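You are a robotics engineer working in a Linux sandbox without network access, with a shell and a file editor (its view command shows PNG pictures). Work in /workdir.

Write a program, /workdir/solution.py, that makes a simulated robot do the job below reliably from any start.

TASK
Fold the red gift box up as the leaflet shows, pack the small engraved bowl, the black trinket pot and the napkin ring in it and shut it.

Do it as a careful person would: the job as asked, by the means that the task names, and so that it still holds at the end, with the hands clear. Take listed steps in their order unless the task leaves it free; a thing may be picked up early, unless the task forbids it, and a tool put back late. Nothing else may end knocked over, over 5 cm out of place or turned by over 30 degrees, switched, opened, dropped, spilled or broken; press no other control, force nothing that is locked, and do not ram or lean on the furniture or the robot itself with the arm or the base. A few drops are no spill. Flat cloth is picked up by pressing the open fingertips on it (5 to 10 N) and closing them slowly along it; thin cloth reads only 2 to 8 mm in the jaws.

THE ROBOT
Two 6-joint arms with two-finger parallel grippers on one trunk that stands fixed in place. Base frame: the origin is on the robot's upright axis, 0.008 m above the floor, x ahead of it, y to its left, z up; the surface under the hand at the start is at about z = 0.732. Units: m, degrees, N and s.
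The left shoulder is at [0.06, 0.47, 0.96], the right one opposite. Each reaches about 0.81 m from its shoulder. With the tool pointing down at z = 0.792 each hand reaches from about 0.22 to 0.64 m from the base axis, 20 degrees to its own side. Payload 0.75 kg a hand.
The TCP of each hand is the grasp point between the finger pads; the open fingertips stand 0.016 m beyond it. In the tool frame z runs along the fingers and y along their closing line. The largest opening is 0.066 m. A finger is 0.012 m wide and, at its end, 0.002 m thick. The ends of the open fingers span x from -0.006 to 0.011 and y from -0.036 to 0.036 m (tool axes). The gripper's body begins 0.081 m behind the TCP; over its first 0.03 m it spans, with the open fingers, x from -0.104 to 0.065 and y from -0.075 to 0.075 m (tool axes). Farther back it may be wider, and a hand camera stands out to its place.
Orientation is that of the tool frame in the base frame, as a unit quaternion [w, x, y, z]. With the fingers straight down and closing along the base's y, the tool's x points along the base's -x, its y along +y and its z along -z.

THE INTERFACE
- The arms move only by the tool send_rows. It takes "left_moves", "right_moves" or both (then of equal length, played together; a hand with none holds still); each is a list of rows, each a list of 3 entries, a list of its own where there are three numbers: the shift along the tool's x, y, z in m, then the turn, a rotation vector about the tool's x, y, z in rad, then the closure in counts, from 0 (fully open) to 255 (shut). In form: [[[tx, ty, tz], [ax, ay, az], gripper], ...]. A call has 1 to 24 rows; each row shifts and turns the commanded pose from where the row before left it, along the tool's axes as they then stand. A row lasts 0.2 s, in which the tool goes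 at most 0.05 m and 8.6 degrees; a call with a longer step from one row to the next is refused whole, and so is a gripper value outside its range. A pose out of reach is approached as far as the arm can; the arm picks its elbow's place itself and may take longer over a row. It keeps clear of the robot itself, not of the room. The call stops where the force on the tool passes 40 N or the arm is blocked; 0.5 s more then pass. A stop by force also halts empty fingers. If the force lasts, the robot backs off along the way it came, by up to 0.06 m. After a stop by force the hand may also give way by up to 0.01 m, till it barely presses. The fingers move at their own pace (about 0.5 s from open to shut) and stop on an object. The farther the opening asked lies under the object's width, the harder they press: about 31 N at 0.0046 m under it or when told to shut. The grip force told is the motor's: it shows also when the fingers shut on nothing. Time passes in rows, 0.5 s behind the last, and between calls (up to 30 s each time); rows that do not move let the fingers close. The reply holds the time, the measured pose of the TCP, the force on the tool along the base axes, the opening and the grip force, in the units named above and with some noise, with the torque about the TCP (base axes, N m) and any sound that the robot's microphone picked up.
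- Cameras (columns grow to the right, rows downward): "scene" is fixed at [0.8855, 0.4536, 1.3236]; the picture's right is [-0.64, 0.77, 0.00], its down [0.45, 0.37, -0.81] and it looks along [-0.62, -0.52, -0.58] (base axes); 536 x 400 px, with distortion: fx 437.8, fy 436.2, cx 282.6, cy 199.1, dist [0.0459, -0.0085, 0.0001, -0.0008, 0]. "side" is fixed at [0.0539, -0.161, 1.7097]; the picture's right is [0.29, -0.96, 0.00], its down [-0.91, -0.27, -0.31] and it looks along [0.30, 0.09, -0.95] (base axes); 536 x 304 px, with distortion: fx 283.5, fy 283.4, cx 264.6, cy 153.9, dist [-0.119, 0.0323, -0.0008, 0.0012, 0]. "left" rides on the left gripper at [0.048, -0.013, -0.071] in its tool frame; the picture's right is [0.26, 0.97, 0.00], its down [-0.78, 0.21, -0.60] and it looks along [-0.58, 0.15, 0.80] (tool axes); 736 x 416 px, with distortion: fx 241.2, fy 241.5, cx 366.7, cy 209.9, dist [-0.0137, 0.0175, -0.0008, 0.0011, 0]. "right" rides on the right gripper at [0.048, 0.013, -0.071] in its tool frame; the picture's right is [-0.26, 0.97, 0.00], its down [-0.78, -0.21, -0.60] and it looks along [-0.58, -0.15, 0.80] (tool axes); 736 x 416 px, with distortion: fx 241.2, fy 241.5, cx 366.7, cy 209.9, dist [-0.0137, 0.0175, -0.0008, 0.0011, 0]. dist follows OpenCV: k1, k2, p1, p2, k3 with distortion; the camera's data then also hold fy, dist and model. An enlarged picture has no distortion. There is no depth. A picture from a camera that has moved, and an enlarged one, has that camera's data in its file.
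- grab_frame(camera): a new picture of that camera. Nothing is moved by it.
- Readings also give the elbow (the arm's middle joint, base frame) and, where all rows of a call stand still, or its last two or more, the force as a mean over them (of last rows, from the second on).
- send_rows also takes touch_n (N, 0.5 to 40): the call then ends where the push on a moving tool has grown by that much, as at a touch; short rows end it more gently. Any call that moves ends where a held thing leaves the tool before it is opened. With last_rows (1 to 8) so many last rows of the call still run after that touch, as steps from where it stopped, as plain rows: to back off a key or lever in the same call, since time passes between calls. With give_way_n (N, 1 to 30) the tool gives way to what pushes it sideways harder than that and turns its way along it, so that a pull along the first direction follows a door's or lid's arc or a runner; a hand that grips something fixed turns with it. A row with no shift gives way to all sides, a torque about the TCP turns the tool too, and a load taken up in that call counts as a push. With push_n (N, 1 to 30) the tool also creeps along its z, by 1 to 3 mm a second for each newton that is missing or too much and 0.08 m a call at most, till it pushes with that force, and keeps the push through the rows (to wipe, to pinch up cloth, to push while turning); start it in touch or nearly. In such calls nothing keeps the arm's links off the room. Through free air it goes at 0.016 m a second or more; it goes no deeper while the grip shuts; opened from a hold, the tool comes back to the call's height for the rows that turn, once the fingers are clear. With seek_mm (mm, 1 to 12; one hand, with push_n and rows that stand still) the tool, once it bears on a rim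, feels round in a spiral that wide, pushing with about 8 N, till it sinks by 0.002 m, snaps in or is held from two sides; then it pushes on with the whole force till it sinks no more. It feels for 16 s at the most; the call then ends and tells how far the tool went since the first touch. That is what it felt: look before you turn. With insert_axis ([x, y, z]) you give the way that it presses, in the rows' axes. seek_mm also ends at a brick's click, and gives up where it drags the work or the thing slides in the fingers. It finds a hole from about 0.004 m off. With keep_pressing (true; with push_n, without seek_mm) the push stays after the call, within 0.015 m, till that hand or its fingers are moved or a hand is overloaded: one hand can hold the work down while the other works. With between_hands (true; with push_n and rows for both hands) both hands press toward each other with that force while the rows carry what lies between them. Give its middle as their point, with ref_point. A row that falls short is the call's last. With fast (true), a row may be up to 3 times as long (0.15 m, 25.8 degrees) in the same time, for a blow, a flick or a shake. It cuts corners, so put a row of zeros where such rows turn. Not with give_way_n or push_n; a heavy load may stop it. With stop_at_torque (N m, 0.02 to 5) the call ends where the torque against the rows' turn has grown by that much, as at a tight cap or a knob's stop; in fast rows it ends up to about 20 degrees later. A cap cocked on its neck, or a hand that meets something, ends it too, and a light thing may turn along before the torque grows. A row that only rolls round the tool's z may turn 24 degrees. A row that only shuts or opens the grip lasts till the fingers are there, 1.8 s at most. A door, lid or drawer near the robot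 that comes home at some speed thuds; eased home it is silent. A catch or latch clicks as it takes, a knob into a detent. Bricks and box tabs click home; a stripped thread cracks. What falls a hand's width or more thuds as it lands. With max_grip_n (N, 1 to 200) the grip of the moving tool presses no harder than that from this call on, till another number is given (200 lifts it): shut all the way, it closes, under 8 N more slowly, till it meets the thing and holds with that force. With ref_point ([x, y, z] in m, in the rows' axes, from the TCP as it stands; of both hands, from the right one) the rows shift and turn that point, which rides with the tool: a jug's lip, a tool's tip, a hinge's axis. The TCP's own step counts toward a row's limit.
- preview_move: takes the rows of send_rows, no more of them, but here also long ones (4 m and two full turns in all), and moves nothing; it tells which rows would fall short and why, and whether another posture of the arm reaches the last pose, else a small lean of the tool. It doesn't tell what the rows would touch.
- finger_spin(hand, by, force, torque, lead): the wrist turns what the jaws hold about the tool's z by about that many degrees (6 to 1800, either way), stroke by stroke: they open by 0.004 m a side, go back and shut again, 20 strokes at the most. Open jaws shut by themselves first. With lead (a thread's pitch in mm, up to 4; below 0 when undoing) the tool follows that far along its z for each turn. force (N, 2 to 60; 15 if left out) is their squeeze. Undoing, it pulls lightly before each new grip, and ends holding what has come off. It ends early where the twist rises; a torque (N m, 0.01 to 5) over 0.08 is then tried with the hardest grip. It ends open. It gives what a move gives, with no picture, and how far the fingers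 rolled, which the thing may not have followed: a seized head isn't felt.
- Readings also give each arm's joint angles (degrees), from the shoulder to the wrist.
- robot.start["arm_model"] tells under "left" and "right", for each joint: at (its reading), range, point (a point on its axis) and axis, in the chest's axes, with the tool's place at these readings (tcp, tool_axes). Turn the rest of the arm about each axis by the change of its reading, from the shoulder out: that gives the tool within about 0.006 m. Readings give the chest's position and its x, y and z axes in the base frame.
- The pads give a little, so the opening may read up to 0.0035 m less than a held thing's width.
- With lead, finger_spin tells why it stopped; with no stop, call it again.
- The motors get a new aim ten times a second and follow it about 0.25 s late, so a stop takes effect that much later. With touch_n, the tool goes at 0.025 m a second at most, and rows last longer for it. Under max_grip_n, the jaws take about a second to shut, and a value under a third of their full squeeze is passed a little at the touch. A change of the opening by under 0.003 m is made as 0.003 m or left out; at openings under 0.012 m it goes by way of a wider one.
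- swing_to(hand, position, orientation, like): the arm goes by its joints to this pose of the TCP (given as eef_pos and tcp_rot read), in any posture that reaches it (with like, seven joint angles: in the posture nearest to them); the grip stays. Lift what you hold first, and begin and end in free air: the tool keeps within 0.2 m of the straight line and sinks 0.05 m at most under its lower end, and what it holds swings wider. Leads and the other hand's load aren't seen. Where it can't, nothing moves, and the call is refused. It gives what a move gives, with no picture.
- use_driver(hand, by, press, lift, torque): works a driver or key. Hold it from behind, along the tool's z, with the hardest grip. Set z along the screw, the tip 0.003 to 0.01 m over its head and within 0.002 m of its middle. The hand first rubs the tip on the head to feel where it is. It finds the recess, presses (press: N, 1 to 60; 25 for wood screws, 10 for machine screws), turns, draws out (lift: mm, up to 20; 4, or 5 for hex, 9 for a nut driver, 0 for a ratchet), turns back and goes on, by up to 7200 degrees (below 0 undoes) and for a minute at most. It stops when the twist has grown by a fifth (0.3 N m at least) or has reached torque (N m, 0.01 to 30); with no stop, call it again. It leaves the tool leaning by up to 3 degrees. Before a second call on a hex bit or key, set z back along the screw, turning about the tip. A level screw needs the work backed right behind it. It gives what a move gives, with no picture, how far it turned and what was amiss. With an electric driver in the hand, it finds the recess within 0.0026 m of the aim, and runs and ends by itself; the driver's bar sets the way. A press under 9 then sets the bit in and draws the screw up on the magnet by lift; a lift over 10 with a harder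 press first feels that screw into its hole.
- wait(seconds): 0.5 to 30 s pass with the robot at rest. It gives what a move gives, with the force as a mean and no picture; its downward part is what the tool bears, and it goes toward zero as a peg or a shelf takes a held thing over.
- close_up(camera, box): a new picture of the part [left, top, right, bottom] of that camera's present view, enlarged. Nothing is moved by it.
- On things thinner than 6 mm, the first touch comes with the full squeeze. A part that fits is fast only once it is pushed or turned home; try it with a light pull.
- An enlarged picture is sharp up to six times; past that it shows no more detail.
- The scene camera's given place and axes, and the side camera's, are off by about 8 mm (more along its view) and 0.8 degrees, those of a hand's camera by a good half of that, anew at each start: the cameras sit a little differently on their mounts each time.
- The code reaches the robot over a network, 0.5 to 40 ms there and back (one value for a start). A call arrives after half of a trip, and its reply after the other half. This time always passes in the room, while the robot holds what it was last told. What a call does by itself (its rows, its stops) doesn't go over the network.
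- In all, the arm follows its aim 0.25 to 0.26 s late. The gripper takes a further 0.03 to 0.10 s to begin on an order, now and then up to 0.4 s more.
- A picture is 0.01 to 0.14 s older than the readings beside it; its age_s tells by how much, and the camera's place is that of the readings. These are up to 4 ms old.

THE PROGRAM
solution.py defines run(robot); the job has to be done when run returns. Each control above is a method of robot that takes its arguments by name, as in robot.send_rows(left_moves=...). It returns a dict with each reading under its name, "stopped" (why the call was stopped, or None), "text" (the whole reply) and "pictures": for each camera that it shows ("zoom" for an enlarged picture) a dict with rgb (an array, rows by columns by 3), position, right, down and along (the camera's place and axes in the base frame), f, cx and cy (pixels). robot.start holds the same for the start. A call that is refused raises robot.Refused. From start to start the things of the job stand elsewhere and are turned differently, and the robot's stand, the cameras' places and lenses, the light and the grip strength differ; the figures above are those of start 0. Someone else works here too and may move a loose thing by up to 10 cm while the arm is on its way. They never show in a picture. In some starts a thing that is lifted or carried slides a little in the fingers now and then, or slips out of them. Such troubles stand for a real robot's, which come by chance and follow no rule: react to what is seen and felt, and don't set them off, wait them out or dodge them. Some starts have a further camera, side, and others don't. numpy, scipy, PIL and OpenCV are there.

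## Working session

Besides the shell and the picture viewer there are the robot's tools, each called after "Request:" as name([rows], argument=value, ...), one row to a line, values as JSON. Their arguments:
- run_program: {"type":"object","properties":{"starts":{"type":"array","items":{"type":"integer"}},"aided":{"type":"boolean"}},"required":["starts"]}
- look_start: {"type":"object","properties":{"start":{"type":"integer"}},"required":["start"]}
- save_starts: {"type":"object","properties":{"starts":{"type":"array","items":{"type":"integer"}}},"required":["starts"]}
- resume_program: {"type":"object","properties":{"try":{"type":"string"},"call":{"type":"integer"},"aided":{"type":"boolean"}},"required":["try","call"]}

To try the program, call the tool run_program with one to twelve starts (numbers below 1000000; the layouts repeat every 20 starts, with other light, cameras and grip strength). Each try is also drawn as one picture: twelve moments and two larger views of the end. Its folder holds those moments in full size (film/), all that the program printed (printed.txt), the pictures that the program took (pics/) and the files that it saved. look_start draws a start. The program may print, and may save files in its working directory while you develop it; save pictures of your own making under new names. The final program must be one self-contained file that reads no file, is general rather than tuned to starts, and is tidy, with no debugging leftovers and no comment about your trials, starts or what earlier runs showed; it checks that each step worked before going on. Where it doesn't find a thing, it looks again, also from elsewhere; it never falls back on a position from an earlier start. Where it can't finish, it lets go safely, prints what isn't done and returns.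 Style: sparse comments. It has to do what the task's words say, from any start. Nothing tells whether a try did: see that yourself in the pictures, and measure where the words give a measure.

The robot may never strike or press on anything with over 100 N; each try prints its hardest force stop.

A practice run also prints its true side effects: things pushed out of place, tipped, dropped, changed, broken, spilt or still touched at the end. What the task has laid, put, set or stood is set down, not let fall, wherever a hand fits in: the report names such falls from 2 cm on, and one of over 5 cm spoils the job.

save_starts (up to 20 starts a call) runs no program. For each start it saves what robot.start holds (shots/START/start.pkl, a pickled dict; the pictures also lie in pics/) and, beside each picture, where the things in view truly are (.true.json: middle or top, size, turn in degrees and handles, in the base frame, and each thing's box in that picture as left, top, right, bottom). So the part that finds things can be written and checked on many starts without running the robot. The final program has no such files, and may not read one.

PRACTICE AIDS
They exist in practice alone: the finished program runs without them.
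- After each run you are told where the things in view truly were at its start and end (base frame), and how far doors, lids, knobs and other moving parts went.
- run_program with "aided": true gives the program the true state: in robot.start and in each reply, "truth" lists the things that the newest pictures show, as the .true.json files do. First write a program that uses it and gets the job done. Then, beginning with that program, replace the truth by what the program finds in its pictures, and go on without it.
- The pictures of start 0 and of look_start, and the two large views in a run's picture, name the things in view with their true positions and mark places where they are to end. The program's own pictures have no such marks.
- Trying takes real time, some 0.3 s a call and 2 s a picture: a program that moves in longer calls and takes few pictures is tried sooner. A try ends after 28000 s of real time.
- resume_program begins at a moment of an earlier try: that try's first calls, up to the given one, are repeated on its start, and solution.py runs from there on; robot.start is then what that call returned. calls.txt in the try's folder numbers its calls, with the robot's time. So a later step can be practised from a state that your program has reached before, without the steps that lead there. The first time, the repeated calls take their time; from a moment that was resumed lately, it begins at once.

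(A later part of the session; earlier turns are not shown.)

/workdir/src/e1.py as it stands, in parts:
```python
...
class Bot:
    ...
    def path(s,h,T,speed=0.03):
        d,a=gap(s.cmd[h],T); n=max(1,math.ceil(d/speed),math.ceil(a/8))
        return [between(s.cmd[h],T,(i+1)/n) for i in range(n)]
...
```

```bash
cd /workdir && cat src/g_hands.py
```

```text
from e_track import *  # BUILD-DROP


def mm(*p):
    return np.array(p, float) / 1000


def leaning(dx, dy):
    """Direction of the fingers when the hand leans toward +x by dx and toward +y by dy degrees."""
    return -unit([math.tan(math.radians(dx)), math.tan(math.radians(dy)), 1])


def shifted(T, by):
    return pose(None, by) @ T


def tip_corners(T, opening):
    return apply(T, [[x, y * opening / 2, TIP[2]] for x in (-0.0025, 0.0075) for y in (1, -1)])


class Hands(Mover):
    """Moves that touch the box. `frame` and `angles` say where it lies and how it is folded."""

    def sign(self, arm):
        return 1 if arm is self.left else -1

    def other(self, arm):
        return self.right if arm is self.left else self.left

    def height(self, arm):
        """Of the lowest fingertip corner above the middle of the floor's card."""
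        return tip_corners(arm.pose, arm.width)[:, 2].min() - self.frame[2, 3]

    def tool(self, tip, lean, jaw, offset=0.0):
        """A hand's pose from figures in the box's frame; `tip` places the lowest corner of a fingertip."""
        T = tool(tip, leaning(*lean), jaw, offset)
        return self.frame @ shifted(T, 0.005 * T[:3, 0] * np.clip(10 * T[2, 0], -1, 1))

    def push(self, *force):
        return self.frame[:3, :3] @ np.array(force, float)

    def travel(self, arm, T, opening=None, clear=0.09):
        """Rise to `clear` above the table, cross over, and come down on T."""
        def raised(P):
            return shifted(P, Z * max(0.0, self.frame[2, 3] + clear - tip_corners(P, OPEN)[:, 2].min()))
        a, b = raised(arm.goal), raised(T)
        first = arm.joints(a)[0]
        ends = [arm.joints(b, np.r_[first[:3], 0, 70, roll]) for roll in (-120, 0, 120)]
        last = min(ends, key=lambda end: (not end[1], abs(end[0][5] - first[5])))[0]
        count = math.ceil(max(gap(a, b)[0] / 0.04, np.abs(last - first).max() / 6, 1))
        steps = [Step(a, speed=0.03, force=np.zeros(3))]
        for s in np.arange(1, count + 1) / count:
            R = arm.chain.fk(first + s * (last - first) + arm.offsets)[:3, :3]
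            wrist = (1 - s) * apply(a, -WRIST * Z) + s * apply(b, -WRIST * Z)
            steps.append(Step(pose(R, wrist + WRIST * R[:, 2]), opening, speed=0.045))
        self.go(arm, *steps, Step(T, speed=0.02), Step())

    def park(self, arm):
        s = self.sign(arm)
        self.travel(arm, tool([0.3, 0.33 * s, self.frame[2, 3] + 0.2], -Z, -s * X), clear=0.15)

    def land(self, arm, level, force):
        """Lower the fingertip onto what lies at `level` and press on it."""
        goal = shifted(arm.goal, Z * (self.frame[2, 3] + level - tip_corners(arm.goal, arm.opening)[:, 2].min()))
        self.go(arm, Step(goal, speed=0.004), Step(force=-0.5 * force * Z), Step(force=-force * Z), Step())
        for extra in (3, 6, 9):
            if self.height(arm) < level + 0.002 or np.linalg.norm(arm.force) > 28:
                break
            self.go(arm, Step(force=-(force + extra) * Z))

    def hold(self, arm, point, lean, force=22):
        """Pin the card to the table with the shut fingers."""
        self.travel(arm, self.tool(mm(*point, 12), (0, self.sign(arm) * lean), -self.sign(arm) * X), 0.0)
        self.land(arm, CARD / 2, force)
        arm.weight = arm.press.copy()

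    def lifting(self, arm):
        """Steps that take the force off where the hand stands, so that it drags nothing, and lift it."""
        return [Step(arm.pose, force=0.4 * arm.press * Z), Step(shifted(arm.pose, 0.004 * Z), force=np.zeros(3)),
                Step(shifted(arm.pose, 0.02 * Z), speed=0.008)]

    def let_go(self, arm):
        self.go(arm, *self.lifting(arm))

    def reaching(self, arm, tips, least=0):
        """Poses of the shut hand on these points, leaning toward its shoulder as far as the farthest needs."""
        home = unit((arm.shoulder - np.mean(tips, 0)) * [1, 1, 0])
        for lean in range(least, 46, 3):
            along = -turn(np.cross(Z, home), lean) @ Z
            poses = [tool(tip, along, -self.sign(arm) * X) for tip in tips]
            poses = [shifted(T, 0.005 * T[:3, 0] * np.clip(10 * T[2, 0], -1, 1)) for T in poses]
            if all(np.linalg.norm(apply(T, -WRIST * Z) - arm.shoulder) < REACH for T in poses):
                break
        return poses

    def rub(self, arm, tips, force=15):
        """Press on the card at the first of these points and take it along through the others."""
        poses = self.reaching(arm, [tip + 0.01 * Z for tip in tips])
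        self.travel(arm, poses[0], 0.0)
        self.land(arm, CARD / 2, force)
        down = arm.goal[:3, 3] - poses[0][:3, 3]
        steps = [Step(shifted(T, down), force=arm.press + 0.6 * force * unit(b - a), speed=0.008)
                 for T, a, b in zip(poses[1:], tips, tips[1:])]
        self.go(arm, Step(force=steps[0].force), *steps, Step())
        self.note("rub", arm)
        self.let_go(arm)

    def slide(self, way):
        """Shift the card without turning it."""
        arm = self.left if self.frame[1, 3] + way[1] / 2 > 0 else self.right
        spots = [apply(self.frame, mm(x, 45 * self.sign(arm), 2)) for x in (0, 30, 60, 120)]
        spot = next((p for p in spots if min(p[0], p[0] + way[0]) > 0.29), spots[-1])
        self.rub(arm, [spot, spot + way])
        self.frame = shifted(self.frame, way)
        return arm

    def swivel(self, mover, degrees):
        """Turn the card: one hand pins one end lightly, the other takes the other end round."""
        def spot(arm):
            y = 200 if arm is self.left else -112
            spots = [apply(self.frame, mm(x, y, 2)) for x in (0, 40, 80)]
            return next((p for p in spots if p[0] > 0.29), spots[-1])
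        pivot = self.other(mover)
        centre = spot(pivot)
        self.travel(pivot, self.reaching(pivot, [centre + 0.01 * Z])[0], 0.0)
        self.land(pivot, CARD / 2, 5)
        self.rub(mover, [apply(about(centre, Z, a), spot(mover)) for a in np.linspace(0, degrees, 4)], 18)
        self.let_go(pivot)
        self.frame = about(centre, Z, degrees) @ self.frame

    def braced(self, arm, steps):
        """Run one hand's steps while the other, which holds the card, meets their sideways force."""
        holder = self.other(arm)
        counter = [Step(force=None if s.force is None else holder.weight - 0.7 * s.force * [1, 1, 0]) for s in steps]
        self.play({arm: steps, holder: counter}, sliding=True)

    def polar(self, arm, hinge, axis, finger):
        """Radius and angle of one fingertip about a hinge of the lying card."""
        p = apply(inv(self.frame) @ arm.pose, TIP + finger * arm.width / 2 * Y) - hinge
        out = p @ np.cross(Z, axis)
        return math.hypot(out, p[2]), math.degrees(math.atan2(p[2], out))

    def lift_flap(self, arm, name, across, length, top=38):
        """Catch the edge of a flap that lies flat with one fingertip, and raise it by friction."""
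        _, hinge, axis, _ = PANELS[name]
        out, along = np.cross(Z, axis), np.abs(axis)
        jaw = self.jaw_for(arm, out)
        push, sideways, angle, reached = 9.0, 0.0, 0.0, 0.0

        def at(radius, angle, up=0.0):
            tip = hinge + across * along + radius * (turn(axis, angle) @ out) + (up - 0.001) * Z
            return self.tool(tip, 5 * out[:2], jaw, OPEN / 2 * (jaw @ out))

        def force(angle):
            return self.push(*sideways * along - push * turn(axis, angle) @ out)

        def adjust(angle):
            felt = arm.felt @ self.frame[:3, :3]
            radial = -felt @ out / max(0.5, math.cos(math.radians(angle)))
            self.trace(f"{radial:.0f},{felt @ along:.0f}/{push:.0f};")
            return (np.clip(push + 0.8 * (5 + angle / 15 - radial), 6, 18),
                    np.clip(sideways - 0.7 * felt @ along, -4, 4))

        self.travel(arm, at(length + 0.005, 0, 0.01), OPEN)
        self.land(arm, -CARD / 2, 7)
        down = arm.press.copy()
        self.braced(arm, [Step(at(length, 0, -0.001), force=force(0) + down, speed=0.001), Step()])
        push, sideways = adjust(0)
        self.braced(arm, [Step(force=force(0) + s * down) for s in (1, 0.8, 0.6, 0.4, 0.2, 0)])
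        hinge = hinge + out * np.clip(self.polar(arm, hinge, axis, jaw @ out)[0] - length, -0.006, 0.006)
        self.note("edge", arm)
        while reached < top and angle < top + 25:
            speed = 0.003 if angle else 0.001
            angle += math.degrees((0.008 if angle else 0.005) / length)
            self.braced(arm, [Step(at(length, angle), force=force(angle), speed=speed)])
            radius, there = self.polar(arm, hinge, axis, jaw @ out)
            self.trace(f"{radius * 1000:.0f}/{there:.0f}")
            if radius < length - 0.0065:
                break
            reached = there
            push, sideways = adjust(there)
        self.note("lifted", arm)
        self.braced(arm, [Step(at(length + 0.005, reached + 4), force=np.zeros(3), speed=0.002),
                          Step(at(length + 0.014, reached), speed=0.005)])
        self.angles[name] = 0.5 * (reached - 10)
        return reached

    def jaw_for(self, arm, out):
        """Closing direction across a flap's edge that keeps the bulky side of the hand from the other hand."""
        return -self.sign(arm) * X if abs(out[0]) > 0.5 else Y

    def sweep_flap(self, arm, name, across, length, start, top, lean=0, outward=5, strength=5):
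        """Push a flap that stands at `start` degrees from outside with one finger's pad, up and over to `top`."""
        _, hinge, axis, _ = PANELS[name]
        out = np.cross(Z, axis)
        jaw, lean = self.jaw_for(arm, out), outward * out[:2] + lean * np.abs(axis[:2])

        def at(angle, off=0.0):
            R = turn(axis, angle)
            edge = R @ (length * out - (CARD / 2 + off) * Z)
            tip = edge - 0.01 * R @ out if angle > 80 else edge - 0.01 * Z
            tip[2] = max(tip[2], 0.001)
            return self.tool(hinge + across * np.abs(axis) + tip, lean, jaw, OPEN / 2 * (jaw @ out))

        self.travel(arm, shifted(at(start), 0.01 * self.push(*out)), OPEN, clear=max(0.07, length + 0.02))
        angles = np.linspace(start, top, math.ceil((top - start) / 10) + 1)

        def force(a):
            R = turn(axis, a)
            return self.push(*strength * a / 140 * R[:, 2] * [1, 1, a > 90] - np.interp(a, [40, 70], [5, 0]) * R @ out)

        self.braced(arm, [Step(at(a), force=force(a), speed=0.004 if a < 60 else 0.006) for a in angles] + [Step()])
        self.angles[name] = 85
        return [at(a, 0.002) for a in angles[::-1]]

    def fold_ear(self, arm, sx, sy):
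        """Swing an ear of a standing side round with the outer finger, pushing low down."""
        def at(x, y, opening=OPEN):
            T = self.tool(mm(sx * (x - 500 * opening), sy * y, 10), (0, sy * 11), -self.sign(arm) * X)
            return Step(T, opening, speed=0.007)

        self.travel(arm, at(121, 123).T, OPEN)
        self.go(arm, at(98, 125), at(82, 122), at(67, 114), at(57, 100), at(54, 80), at(55, 62), at(61, 53), Step())
        self.note("ear", arm)
        self.rest(6)
        # Leaving toward the middle draws the side upright.
        self.go(arm, at(46, 54, 0.055), at(35, 66, 0.04), at(30, 85, 0.03))
        self.angles[("far" if sx > 0 else "near") + ("_back_ear" if sy > 0 else "_front_ear")] = 82

    def right_side(self, arm, sx, y):
        """Push a side that leans out upright."""
        def at(x):
            return Step(self.tool(mm(sx * (x - 33), y, 38), (0, 14 * self.sign(arm)), -self.sign(arm) * X), speed=0.004)

        self.travel(arm, at(122).T, OPEN)
        self.go(arm, at(95), Step())
        self.rest(2)
        self.go(arm, at(112))

    def fold_front(self):
        """Raise the front wall, roll the inner wall over it and pinch the two together."""
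        arm = self.right

        def at(y, z, opening=0, lean=28, push=0, down=0):
            T = self.tool(mm(53, y, z), ((28 - lean) / 3, -lean), Y, opening / 2000)
            return Step(T, opening / 1000, self.push(0, push, -down), 0.004)

        self.lift_flap(arm, "top", 0.053, 0.059)
        self.see()
        self.travel(arm, at(-211, 1).T, 0.0, clear=0.04)
        for group in ([at(-199, 1, push=4), at(-190, 21, push=4), at(-175, 48, push=3), at(-133, 84, push=2),
                       at(-101, 93, push=2), at(-74, 93, push=1)], [at(-80, 76, push=1)],
                      [at(-68, 73, 25, 20, 3)], [at(-58, 66, 40, 15, 3, 2)],
                      [at(-52, 54, 45, 12, 2, 4)], [at(-53, 40, 40, 8, 1, 4)], [at(-58, 29, 32, 6, 0, 4)]):
            self.braced(arm, group)
            self.note("front", arm)
        self.keep("e")
        self.took(self.robot.send_rows(right_moves=[[[0, 0, 0], [0, 0, 0], 255]]))
        arm.opening = 0.0
        self.rest(0.5)
        self.note("shut", arm, self.left)
        self.snap("front", (0, -0.08, 0.04), 0.35)
        self.rest(2)
        self.note("shut", arm)
        self.go(arm, Step(force=-15 * Z), Step())
        self.note("down", arm)
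        self.go(arm, Step(opening=0.03, force=np.zeros(3)), Step())
        self.note("done", arm)

    def rest(self, seconds):
        self.took(self.robot.wait(seconds=seconds))

    def fold_side(self, name):
        s = 1 if name == "far_side" else -1
        lean = 12 * (s > 0)
        self.hold(self.right, (-55 * s, 20), 30)
        self.see()
        if self.lift_flap(self.left, name, 0.06, WALL) < 20:
            raise Failed('lift')
        self.see()
        back = self.sweep_flap(self.left, name, 0.06, WALL, max(8, self.angles[name] - 3), 150, lean=lean)
        self.note("top", self.left)
        self.rest(7)
        self.braced(self.left, [Step(T, force=np.zeros(3), speed=0.01) for T in back[:-4]])
```

```bash
cd /workdir && cat src/x.py src/x_lid.py src/x_close.py tools/dry.py tools/mont.py tools/lay.py
```

```text
from dev import *  # BUILD-DROP
def run(robot):
    dry=getattr(robot,'dry',False) is True
    s=begin(robot) if dry else Dev(Counted(robot)); L,R=s.left,s.right; out={'truth':{}}
    s.frame=trueframe(robot.start['truth']); z=s.frame[2,3]
    def grab(tag,a):
        if dry: return
        sh=s.shot(a.hand); out.setdefault(tag,[]).append((a.hand,s.last_picture['pictures'][a.hand],a.q.copy())); out['truth'].update(tdict(s.last_picture['truth']))
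    out['truth'].update(tdict(robot.start['truth'])); s.home()
    for a,p,lean,jaw in((L,(.27,.36,.97),(0,0),Y),(L,(.27,.22,.97),(22,0),Y),(L,(.27,.1,.97),(0,8),Y),(L,(.27,.3,.97),(0,0),Y),(R,(.27,-.3,.97),(25,0),Y),(R,(.27,-.08,.97),(20,-10),Y),(R,(.38,-.12,.93),(0,10),X),(R,(.3,-.3,.97),(0,0),Y),(R,(.38,-.36,.95),(0,-18),-X)):
        s.go(a,Step(tool(p,leaning(*lean),jaw),speed=.04),Step(),Step()); grab('survey',a)
    s.go(R,Step(tool((.3,-.3,.95),-Z,Y),speed=.04))
    for k in('small engraved bowl','black trinket pot','napkin ring'):
        if k not in out['truth']: print('unseen',k); continue
        c=np.array(out['truth'][k]['centre']); c[2]=z; d=unit((c-R.shoulder)*[1,1,0])
        for back,h in((.045,.1),(0,.06)):
            for lean in range(0,50,3):
                T=tool(c-back*d+h*Z,turn(np.cross(d,Z),lean)@-Z,np.cross(Z,d))
                if np.linalg.norm(apply(T,-WRIST*Z)-R.shoulder)<.55: break
            s.travel(R,T,OPEN,clear=.1); s.go(R,Step()); grab(k,R)
    s.home(R); c=s.frame[:3,3]
    for a,sg in((R,-1),(L,1)):
        for yaw,lean,dy,hz in ((-90,20,.16,.2),(-30,15,.06,.2),(20,15,.1,.16),(-140,15,.08,.15),(-70,35,.1,.12),(-60,0,.15,.16)):
            p=np.array([np.clip(c[0]-.02,.3,.36),sg*max(sg*c[1],-.06)+sg*dy,z+hz]); d=unit((p-a.shoulder)*[1,1,0])
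            for extra in range(0,60,5):
                T=pose(turn(np.cross(d,Z),lean+extra)@turn(Z,yaw*sg)@DOWN,p)
                q,ok=a.joints(T)
                if ok and q[2]>30: break
            s.go(a,Step(T,speed=.04),Step(),Step()); grab('cal',a)
        s.go(a,Step(pose(turn(Z,-45*sg)@DOWN,[0.3,0.3*sg,0.95]),speed=.04))
    if not dry: out['start']=dict(robot.start); pickle.dump(out,open('survey.pkl','wb'))
from dev import *  # BUILD-DROP
def onlid(B,L,r=165.1,off=0):
    b,l=math.radians(B),math.radians(B+L); return np.array([86.5+53.2*math.cos(b)+r*math.cos(l)+off*math.sin(l),53.2*math.sin(b)+r*math.sin(l)-off*math.cos(l)])
def run(robot):
    s=begin(robot,'060*/n',307); L,R=s.left,s.right; L.side=0; R.side=0; s.trace=lambda t:0; s.note=lambda *a:0
    def at(p,lean=None,speed=.008): return Step(s.tool(mm(0,*p),(-8,lean or np.interp(p[1],[20,120],[32,42])),Y),0,None,speed)
    if s.dry: s.frame=pose(turn(Z,0),[.355,-.07,s.z0]); s.angles.update({k:92 for k in FOLDS if k not in('back','lid','tuck','far_wing')}); s.hold(R,(0,180),32)
    for name,ac,ln,top,lean,outw in(('far_wing',.265,.046,150,10,5),('tuck',0.,.0444,144,0,28)):
        if s.lift_flap(L,name,ac,ln)<20: print('nolift'); return
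        s.see()
        back=s.sweep_flap(L,name,ac,ln,max(8,s.angles[name]-3),top,lean,outw); s.say('top')
        s.rest(7); s.braced(L,[Step(T,force=np.zeros(3),speed=0.01) for T in back[:-5]]); s.say('back')
    del s.trace,s.note
    s.let_go(R); s.see(); s.hold(R,(0,-15),18); s.see(); w=s.angles['near_wing']-90
    T=s.tool(mm(-92+25*math.tan(math.radians(w)),205,25),(0,0),-X); tip=apply(T,TIP)
    T=about(tip,s.frame[:3,1],w)@about(tip,s.frame[:3,0],-30)@T
    s.travel(L,T,.026); s.go(L,Step(opening=0.)); s.rest(.5)
    h=apply(s.frame,PANELS['back'][1])
    s.go(L,*[Step(about(h,s.frame[:3,0],B)@T,speed=.008) for B in np.linspace(5,52,8)])
    s.rest(6); s.go(L,*[Step(about(h,s.frame[:3,0],B)@T,speed=.008) for B in (40,28)]); s.go(L,Step(opening=.026)); s.go(L,L.goal@pose(None,-.05*Z)); s.say('off'); s.see()
    s.travel(L,at(onlid(16,0)+[15,-35]).T,0.,clear=.15)
    s.go(L,*[at(onlid(B,l)-[0,35]) for B,l in((18,4),(30,8),(45,10))]); s.say('up',L)
    s.go(L,at(onlid(60,10)-[0,35]),at(onlid(75,14,135,1.6)),at(onlid(88,15,135,1.6))); s.rest(6)
    s.go(L,*[at(onlid(B,l,168)-[0,25]) for B,l in((70,15),(55,10),(35,5))])
    s.phase='close'
    s.let_go(R); s.see(); s.travel(R,s.tool(mm(0,-86,66),(0,-35),X),0.,clear=.07); s.land(R,.0548,14); s.see()
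    s.go(L,*[at(onlid(B,l)-[0,d] if d else onlid(B,l,135,1.6)) for B,l,d in((45,8,35),(60,10,35),(75,14,0),(88,17,0))])
    s.go(L,*[at(onlid(88,l+2,130,1.6),lean,.005) for l,lean in((32,45),(45,45),(56,42))]); s.say('cl',L)
    s.let_go(R); s.go(R,s.tool(mm(0,-112,62),(0,-35),X)); s.see(); s.keep('q')
    for l in(66,74,80):
        s.go(L,at(onlid(88,l+2,130,1.6),38,.004),Step()); s.say(f'cl{l}',L)
    for y in(-94,-88,-83):
        s.go(R,Step(s.tool(mm(0,y,58),(0,-35),X),speed=.002),Step()); s.say(f'in{y}',R,L)
    s.go(R,s.tool(mm(0,-115,62),(0,-35),X))
    for l in(86,90):
        s.go(L,at(onlid(90,l,130,1.6),35,.004),Step()); s.say(f'cl{l}',L)
    s.keep('r')
    for f in(3,7):
        s.go(L,Step(force=-f*Z),Step(),Step()); s.say(f'press{f}',L)
    s.rest(6)
    s.let_go(L); s.go(L,shifted(L.goal,[0,.0,.03])); s.say('off'); s.rest(10); s.say('off')
    s.snap("w", (0, 0.0, 0.04), 0.4)
from dev import *  # BUILD-DROP
def onlid(B,L,r=165.1,off=0):
    b,l=math.radians(B),math.radians(B+L); return np.array([86.5+53.2*math.cos(b)+r*math.cos(l)+off*math.sin(l),53.2*math.sin(b)+r*math.sin(l)-off*math.cos(l)])
def run(robot):
    s=begin(robot,'064*/q',363); L,R=s.left,s.right; L.side=0; R.side=0
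    def at(l,d,lean,f=0,B=88): return Step(s.tool(mm(0,*onlid(B,l+90-B,d,1.6)),(-8,lean),Y),0,-f*Z,.003)
    def tuck(l,K,e=30,B=88):
        a=math.radians(90+l+K); p=onlid(B,l+90-B,163.5)+e*np.array([math.cos(a),math.sin(a)])+1.6*np.array([math.sin(a),-math.cos(a)])
        return Step(s.tool(mm(0,*(p-[9.3,3.7])),(0,-22),X),0,s.push(0,2.5,0),.003)
    if s.dry: s.frame=pose(turn(Z,0),[.355,-.075,s.z0]); s.angles.update({k:90 for k in FOLDS}); s.angles['lid']=53; s.travel(L,at(56,130,42).T,0.,clear=.2); s.travel(R,s.tool(mm(0,-112,62),(0,-35),X),0.)
    s.phase='close'
    s.go(R,s.tool(mm(0,-89,62),(0,-35),X)); s.land(R,.0548,10); s.say('hold',R)
    s.see(); s.go(L,at(62,110,38,1),at(67,60,35,3),Step()); s.say('slid',L)
    s.go(R,*s.lifting(R)[:2],s.tool(mm(0,-106,62),(0,-35),X),s.tool(mm(0,-104,82),(0,-22),X)); s.say('free'); s.see(); s.keep('r')
    for K in(90,104): s.go(R,tuck(67,K),Step()); s.say(f'K{K}',R)
    for l,K in((73,104),(77,102)): s.play({R:[tuck(l,K),Step()],L:[at(l,60,35,3),Step()]}); s.say(f'l{l}',R,L)
    s.go(L,at(80,60,35,5),Step()); s.say('80',L)
    s.go(R,Step(s.tool(mm(0,-115,66),(0,-22),X),force=np.zeros(3))); s.say('out')
    for f in(4,9,14):
        s.go(L,at(90,60,35,f,90),Step(),Step()); s.say(f'press{f}',L)
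    s.keep('s')
    s.rest(6)
    s.let_go(L); s.go(L,shifted(L.goal,[0,.0,.03])); s.say('off'); s.rest(10); s.say('off')
    s.snap("w", (0, 0.0, 0.04), 0.4)
"dry run of solution.py against a perfect robot; prints clearances per call group"
import sys,json,glob,pickle,traceback; sys.path.insert(0,'/workdir/tools')
import numpy as np
from scipy.spatial import cKDTree
from scipy.spatial.transform import Rotation
G={'__name__':'sol'}; exec(compile(open('/workdir/solution.py').read(),'solution.py','exec'),G)
for k in 'pose apply inv turn X Y Z PANELS NAMES panel_poses inside Failed'.split(): globals()[k]=G[k]
def layout(n):
    d={}
    for f in sorted(glob.glob(f'/workdir/shots/{n}/pics/*.true.json')):
        for t in json.load(open(f))['things']: d.setdefault(t['name'],t)
    return d
def boxpts(x,y,z,st=8):
    g=np.stack(np.meshgrid(*[np.linspace(a,b,max(2,int((b-a)/st)+1)) for a,b in(x,y,z)],indexing='ij'),-1); m=np.ones(g.shape[:3],bool); m[1:-1,1:-1,1:-1]=0; return g[m]/1000
BODY=np.vstack([boxpts((-20,20),(-77,77),(-98,-66)),boxpts((-28,28),(-40,40),(-98,-66)),boxpts((-110,-60),(-23,23),(-135,-85)),boxpts((-60,-20),(-15,15),(-130,-110)),boxpts((38,65),(-23,23),(-90,-62)),boxpts((-30,30),(-30,30),(-220,-98))])
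FING=np.array([[x,y,16-d] for d in np.r_[0:45:3,45:98:6] for e in[min(d,45)] for x in np.linspace(-2.5-.34*e,7.5+.2*e,4) for y in(.1*e,1.85+.445*e)])/1000
def fingers(w): f=FING+[0,w/2,0]; return np.vstack([f,f*[1,-1,1]])
def panelpts(k):
    o=PANELS[k][3]; lo,hi=o.min(0),o.max(0); g=np.stack(np.meshgrid(np.arange(lo[0],hi[0],.005),np.arange(lo[1],hi[1],.005)),-1).reshape(-1,2); g=g[inside(o,g)]
    e=np.vstack([np.linspace(a,b,int(np.linalg.norm(b-a)/.003)+2) for a,b in zip(o,np.roll(o,-1,0))]); g=np.vstack([g,e]); return np.c_[g,np.zeros(len(g))]
PP={k:panelpts(k) for k in NAMES}
class Mock:
    class Refused(Exception): pass
    def __init__(m,n):
        m.start=pickle.load(open(f'/workdir/shots/{n}/start.pkl','rb')); m.lay=layout(n); m.start['truth']=list(m.lay.values()); m.log={}; m.dry=True; m.rows=0
    def reply(m):
        r={'stopped':None,'text':'','truth':[],'pictures':{}}
        for h,a in m.s.arms.items():
            T=a.chain.fk(a.aim); x,y,z,w=Rotation.from_matrix(T[:3,:3]).as_quat(); q=np.zeros(7); q[a.chain.real]=a.aim
            r.update({h+'_eef_pos':T[:3,3],h+'_tcp_rot':[w,x,y,z],h+'_joint angles':q,h+'_width':max(a.opening,getattr(a,'dry_width',0)),h+'_force':[0,0,0],h+'_grip_force':0})
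        return r
    def send_rows(m,**k): m.rows+=max(len(v) for n,v in k.items() if n.endswith('moves')); return m.reply()
    def wait(m,**k): return m.reply()
    def swing_to(m,hand,like,**k):
        a=m.s.arms[hand]; a.aim=np.array(like)[a.chain.real]; return m.reply()
    def check(m):
        s=m.s; st=[f.name for f in traceback.extract_stack() if f.filename=='solution.py']; fr=[f for f in traceback.extract_stack() if f.filename=='solution.py']
        i=max(j for j,f in enumerate(fr) if f.name not in('lead_to','play','go','braced','travel','land','park','let_go','<listcomp>','<dictcomp>'))
        tag=(getattr(s,'phase',''),fr[i].name,fr[i+1].name if fr[i+1].name in('travel','park') else '')
        L=m.log.setdefault(tag,{}); P={}
        def rec(k,v): L[k]=min(L.get(k,9),v)
        ps=panel_poses(s.frame,s.angles); card=cKDTree(np.vstack([apply(ps[k],PP[k]) for k in NAMES]))
        for h,a in s.arms.items():
            T,pts,_=a.chain.links(a.aim); b=apply(T,BODY); f=apply(T,fingers(a.opening)); P[h]=np.vstack([b,f]); o=np.maximum(P[h]-[.165,9,.83],0)
            rec(h[0]+'plate',np.linalg.norm(o,axis=1).min()); rec(h[0]+'body',min(card.query(b)[0].min(),b[:,2].min()-s.frame[2,3])); rec(h[0]+'fing',card.query(f)[0].min())
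            rec(h[0]+'reach',.59-np.linalg.norm(pts[4]-pts[1])); rec(h[0]+'roll',(175-np.abs(a.aim[[3,5]]).max())/1000); rec(h[0]+'pitch',abs(a.aim[4])/1000)
            rec(h[0]+'xmax',-(P[h][:,0]-.36*(P[h][:,2]-s.frame[2,3])).max())
        rec('hands',cKDTree(P['left']).query(P['right'])[0].min())
def dry(n,show=True):
    m=Mock(n); orig=G['Arm'].lead_to; cnt=[0]
    def hook(a,T,f):
        r=orig(a,T,f); cnt[0]+=1
        if show and cnt[0]%3==0: m.check()
        return r
    G['Arm'].lead_to=hook
    try: G['run'](m)
    except Exception: print(n,traceback.format_exc()[-900:])
    G['Arm'].lead_to=orig
    lim={'plate':30,'body':25,'reach':22,'roll':12,'pitch':15,'ands':30}
    for tag,L in m.log.items():
        out=' '.join(f'{k}={abs(v)*1000:.0f}' if 'xmax' in k else f'{k}={v*1000:.0f}' for k,v in L.items() if v*1000<lim.get(k[1:],-540 if 'xmax' in k else 5 if tag[2] else -1))
        if out: print(n,*tag,':',out)
    print(n,'rows',m.rows)
if __name__=='__main__':
    for n in eval(sys.argv[1]): dry(n,len(sys.argv)<3)
import sys,glob,cv2,numpy as np
d=sorted(glob.glob('/workdir/runs/*'))[-1] if len(sys.argv)<2 or sys.argv[1]=='-' else glob.glob('/workdir/runs/'+sys.argv[1]+'*')[0]
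fs=sorted(glob.glob(d+'/s[0-9]*.jpg'))
if len(sys.argv)>2 and sys.argv[2]!='-': fs=[fs[i] for i in eval('np.r_['+sys.argv[2]+']') if i<len(fs)]
cols=int(sys.argv[3]) if len(sys.argv)>3 else 3
W=int(sys.argv[4]) if len(sys.argv)>4 else 480
H=max(int(W*cv2.imread(f).shape[0]/cv2.imread(f).shape[1]) for f in fs); ims=[]
for f in fs:
    im=cv2.imread(f); k=min(W/im.shape[1],H/im.shape[0]); im=cv2.resize(im,None,fx=k,fy=k,interpolation=cv2.INTER_AREA)[:H,:W]
    ims.append(cv2.copyMakeBorder(im,0,H-im.shape[0],0,W-im.shape[1],0))
ims+=[ims[0]*0]*(-len(ims)%cols)
cv2.imwrite('/tmp/a.png',np.vstack([np.hstack(ims[i:i+cols]) for i in range(0,len(ims),cols)])); print(d,len(fs))
import sys,json,glob; sys.path.insert(0,'/workdir/src')
from dev import *
def layout(n):
    d={}
    for f in sorted(glob.glob(f'/workdir/shots/{n}/pics/*.true.json')):
        for t in json.load(open(f))['things']: d.setdefault(t['name'],t)
    return d
if __name__=='__main__':
  ims=[]
  for n in range(20):
    d=layout(n); b=d['red gift box']; F=pose(turn(Z,b['yaw']),b['centre']); l=d.get('leaflet')
    im=np.full((300,390,3),255,'uint8'); px=lambda p:(int(195-p[1]*290),int(290-(p[0])*290))
    for k in NAMES: cv2.polylines(im,[np.array([px(p) for p in apply(F,np.c_[PANELS[k][3],np.zeros(len(PANELS[k][3]))])])],True,(0,0,220),1,16)
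    for k in('small engraved bowl','black trinket pot','napkin ring'):
        if k in d: cv2.circle(im,px(d[k]['centre']),int(d[k]['size'][0]*145),(0,140,200),-1)
    if l:
        T=pose(turn(Z,l['yaw']),l['centre']); a,c=l['size'][0]/2,l['size'][1]/2
        cv2.polylines(im,[np.array([px(p) for p in apply(T,[[a,c,0],[a,-c,0],[-a,-c,0],[-a,c,0]])])],True,(200,0,0),1,16)
    cv2.line(im,px((.165,.7)),px((.165,-.7)),(0,0,0))
    for sg in(1,-1): cv2.circle(im,px((.06,.47*sg)),int(.57*290),(0,160,0))
    cv2.putText(im,str(n),(5,20),0,.7,0,2); ims.append(im)
    print(n,b['centre'],b['yaw'],l and (l['centre'],l['yaw'],l['size']))
  cv2.imwrite('/tmp/a.png',np.vstack([np.hstack(ims[i:i+4]) for i in range(0,20,4)]))
```

```bash
cd /workdir && ls runs | tail -30; ls runs/068_start100 runs/068_start100/pics | head -70; ls shots; cat tools/top2.py
```

```text
047_start11
048_start11
049_start11
050_start11
051_start11
052_start11
053_start11
054_start11
055_start11
056_start11
057_start11
058_start11
059_start11
060_start11
061_start11
062_start11
063_start11
064_start11
065_start11
066_start11
067_start11
068_start100
068_start102
068_start104
068_start112
068_start113
068_start114
068_start115
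068_start116
068_start119
runs/068_start100:
calls.txt
film
film.png
pics
printed.txt
solution.py
survey.pkl

runs/068_start100/pics:
000_left.json
000_left.png
000_right.json
000_right.png
000_scene.json
000_scene.png
000_side.json
000_side.png
005_left.json
005_left.png
007_left.json
007_left.png
009_left.json
009_left.png
012_left.json
012_left.png
014_right.json
014_right.png
016_right.json
016_right.png
019_right.json
019_right.png
021_right.json
021_right.png
024_right.json
024_right.png
029_right.json
029_right.png
032_right.json
032_right.png
036_right.json
036_right.png
039_right.json
039_right.png
043_right.json
043_right.png
046_right.json
046_right.png
050_right.json
050_right.png
052_right.json
052_right.png
055_right.json
055_right.png
059_right.json
059_right.png
061_right.json
061_right.png
064_right.json
064_right.png
068_left.json
068_left.png
070_left.json
070_left.png
073_left.json
073_left.png
077_left.json
077_left.png
079_left.json
079_left.png
0
1
10
1006
101
102
11
119
12
13
14
15
16
17
18
19
2
20
26
3
4
46
5
5013
6
7
8
9
import sys,json,glob; sys.path.insert(0,'/workdir/tools')
from lay import *
ims=[]
for s in eval(sys.argv[1]):
    d=pickle.load(open(f'shots/{s}/start.pkl','rb')); T=layout(s); b=T['red gift box']; F=pose(turn(Z,b['yaw']),b['centre']); res=0.0034
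    xs=np.arange(0.9,0.05,-res); ys=np.arange(0.72,-0.6,-res); Xg,Yg=np.meshgrid(xs,ys,indexing='ij')
    P=np.stack([Xg,Yg,np.full_like(Xg,F[2,3])],-1).reshape(-1,3)
    v=View(d['pictures'][sys.argv[2]]); c=apply(inv(v.read),P); px=v.pixels(c).reshape(*Xg.shape,2)
    im=sample(v.rgb[...,::-1].copy(),px); im[~v.within(px)]=0
    pix=lambda p:(int((0.72-p[1])/res),int((0.9-p[0])/res))
    for k in NAMES:
        cv2.polylines(im,[np.array([pix(p) for p in apply(F,np.c_[PANELS[k][3],np.zeros(len(PANELS[k][3]))])])],True,(0,255,255),1)
    for x in np.arange(.1,.9,.1):
        for y in np.arange(-.6,.7,.1): cv2.circle(im,pix((x,y)),2 if abs(y)<.01 or abs(x-.4)<.01 else 1,(255,0,0),-1)
    cv2.putText(im,str(s),(5,20),0,.7,(255,255,255),2); ims.append(im)
cv2.imwrite('/tmp/a.png',np.vstack([np.hstack(ims[i:i+4]) for i in range(0,len(ims),4)]))
```

```bash
cd /workdir && python3 tools/lay.py && cp /tmp/a.png /tmp/lay.png
cat > tools/sv.py <<'E'
import sys,pickle,glob; sys.path.insert(0,'/workdir/src'); sys.path.insert(0,'/workdir/tools')
from dev import *
STARTS=[100,102,104,112,113,114,115,116,119]
def load(n): return pickle.load(open(f'/workdir/runs/068_start{n}/survey.pkl','rb'))
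def sheet(ims,cols,W,name='/tmp/a.png'):
    H=max(int(W*i.shape[0]/i.shape[1]) for i in ims); out=[]
    for im in ims:
        if im.ndim==2: im=np.dstack([im]*3)
        k=min(W/im.shape[1],H/im.shape[0]); im=cv2.resize(im.astype('uint8'),None,fx=k,fy=k,interpolation=cv2.INTER_AREA if k<1 else cv2.INTER_CUBIC)[:H,:W]
        out.append(cv2.copyMakeBorder(im,0,H-im.shape[0],0,W-im.shape[1],0))
    out+=[out[0]*0]*(-len(out)%cols)
    cv2.imwrite(name,np.vstack([np.hstack(out[i:i+cols]) for i in range(0,len(out),cols)]))
E
python3 - <<'E'
import sys; sys.path.insert(0,'/workdir/tools')
from sv import *
d=load(112)
ims=[p['rgb'][...,::-1] for h,p,q in d['survey']]+[p['rgb'][...,::-1] for k in('small engraved bowl','black trinket pot','napkin ring') for h,p,q in d[k]]
sheet(ims,3,520)
print(d['truth']['small engraved bowl'],d['truth']['black trinket pot'],d['truth']['napkin ring'],d['truth'].get('leaflet'))
print([k for k in d['truth']])
E
```

```text
0 [0.295, 0.002, 0.733] -30.0 None
1 [0.401, 0.247, 0.734] -5.0 ([0.744, 0.246, 0.865], -101.0, [0.42, 0.193, 0.265])
2 [0.28, 0.073, 0.733] 25.0 None
3 [0.365, 0.044, 0.741] 23.0 None
4 [0.415, 0.158, 0.745] 16.0 None
5 [0.385, 0.131, 0.737] 20.0 None
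6 [0.381, 0.123, 0.739] -1.0 None
7 [0.428, 0.134, 0.751] 0.0 None
8 [0.409, 0.106, 0.747] 15.0 None
9 [0.425, 0.116, 0.738] -10.0 None
10 [0.343, 0.128, 0.745] 20.0 None
11 [0.422, 0.003, 0.742] -14.0 None
12 [0.377, -0.009, 0.747] 2.0 None
13 [0.368, 0.084, 0.75] -2.0 None
14 [0.437, 0.097, 0.745] -1.0 None
15 [0.373, -0.013, 0.748] -10.0 None
16 [0.346, 0.193, 0.745] -2.0 None
17 [0.443, 0.056, 0.749] 3.0 None
18 [0.325, 0.139, 0.738] 7.0 None
19 [0.258, 0.208, 0.735] 4.0 ([0.646, 0.222, 0.866], -87.0, [0.42, 0.193, 0.265])
{'name': 'small engraved bowl', 'centre': [0.304, -0.256, 0.758], 'size': [0.055, 0.055, 0.025], 'yaw': -94.0, 'tilt': 0, 'foot_top_z': [0.746, 0.77]} {'name': 'black trinket pot', 'centre': [0.556, -0.155, 0.758], 'size': [0.052, 0.052, 0.025], 'yaw': 83.0, 'tilt': 0, 'foot_top_z': [0.746, 0.771]} {'name': 'napkin ring', 'centre': [0.416, -0.265, 0.757], 'size': [0.046, 0.046, 0.023], 'yaw': -2.0, 'tilt': 0, 'foot_top_z': [0.746, 0.768]} None
['', 'small engraved bowl', 'inside', 'black trinket pot', 'napkin ring', 'back wall', 'left back ear', 'left side', 'lid', 'right back ear', 'left lid wing', 'right side', 'right lid wing', 'front wall', 'left front ear', 'lid flap', 'inner wall', 'wall top', 'right front ear']
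```

View /tmp/a.png

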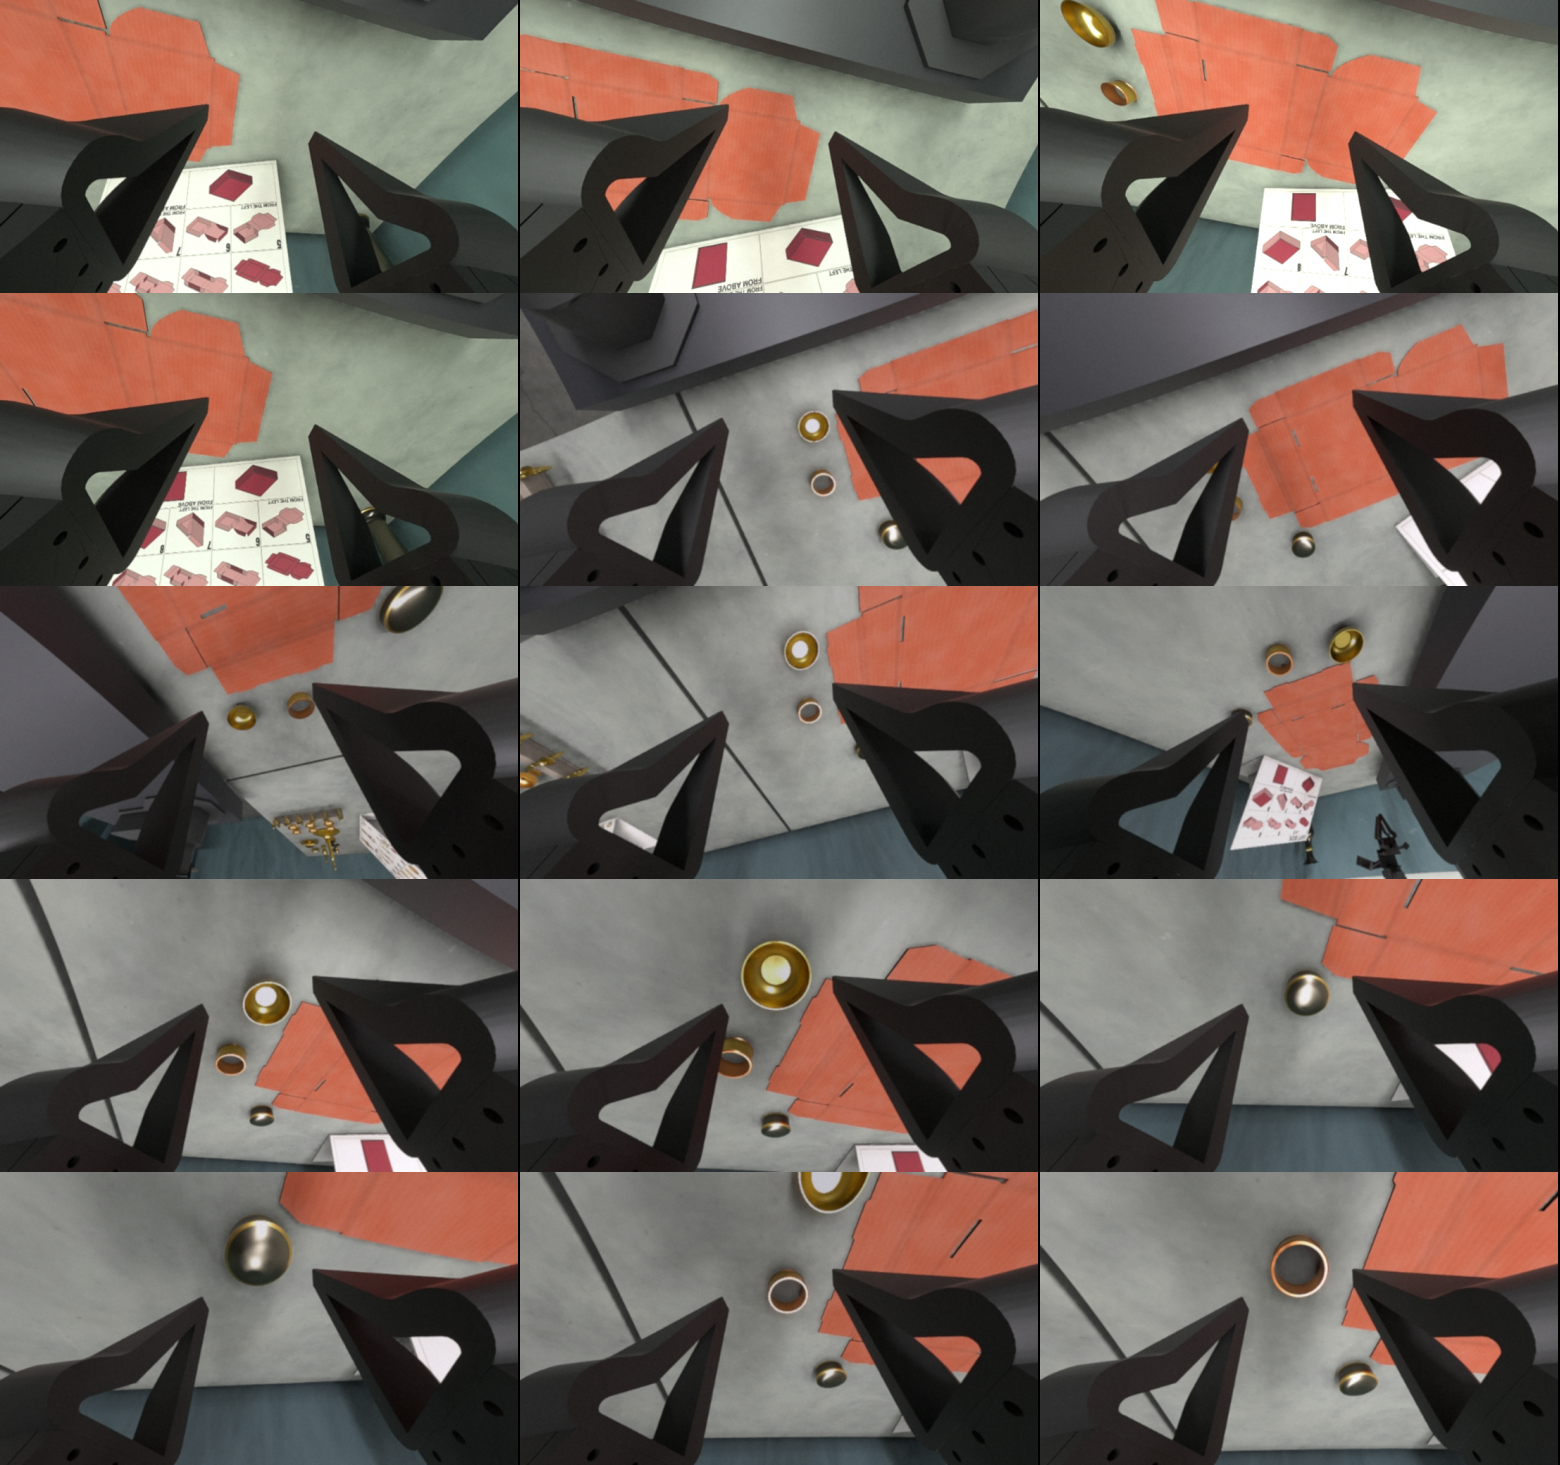

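View /tmp/lay.png

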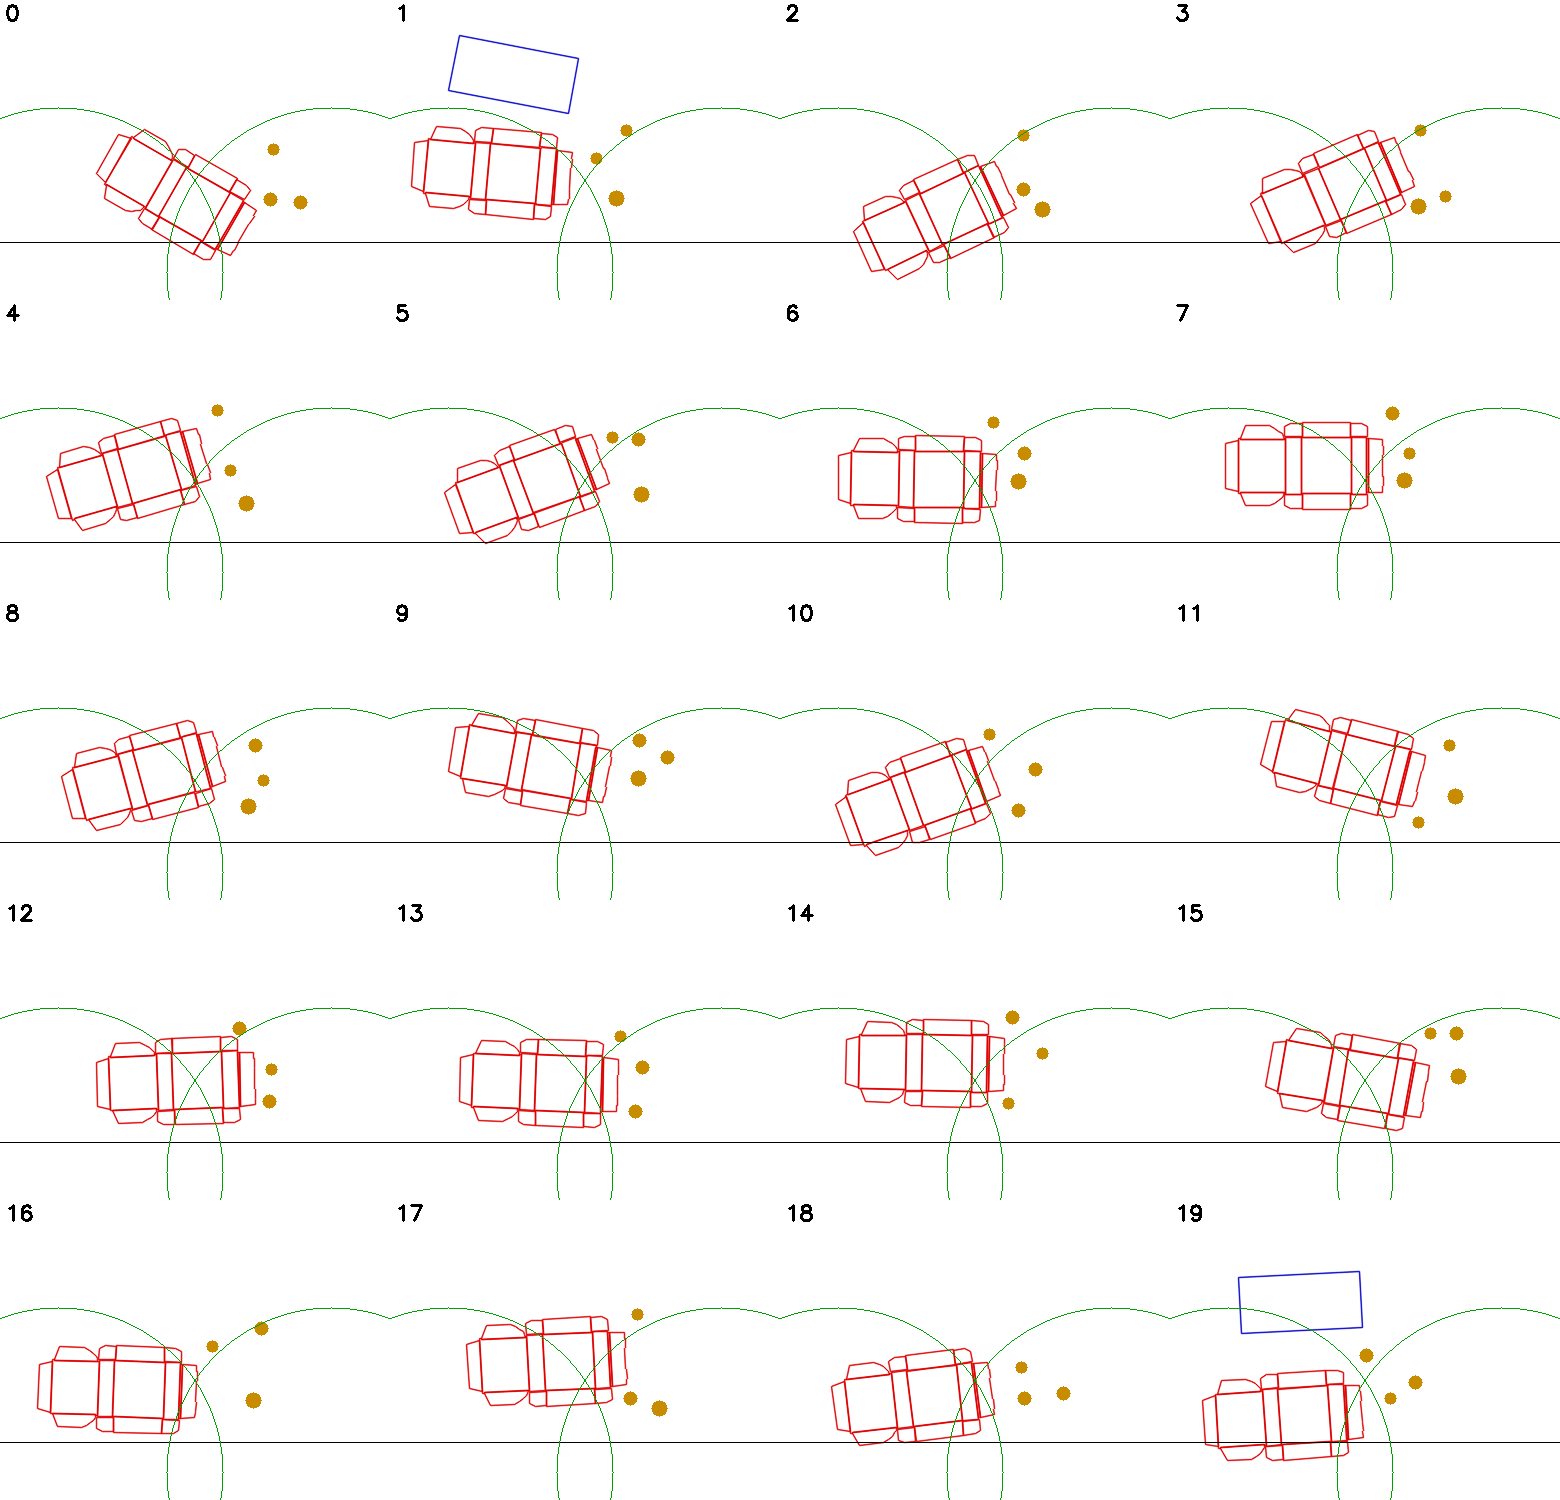

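```bash
cd /workdir && python3 - <<'E'
import sys; sys.path.insert(0,'/workdir/tools')
from sv import *
ims=[]
for n in STARTS:
    d=load(n)
    for k in('small engraved bowl','black trinket pot','napkin ring'):
        for h,p,q in d.get(k,[]):
            ims.append(p['rgb'][30:250,260:480,::-1])
sheet(ims,6,200)
ims=[]
for n in STARTS:
    d=load(n)
    for i in (2,4): ims.append(d['survey'][i][1]['rgb'][...,::-1])
sheet(ims,4,380,'/tmp/b.png')
E
```

```text
(no output)
```

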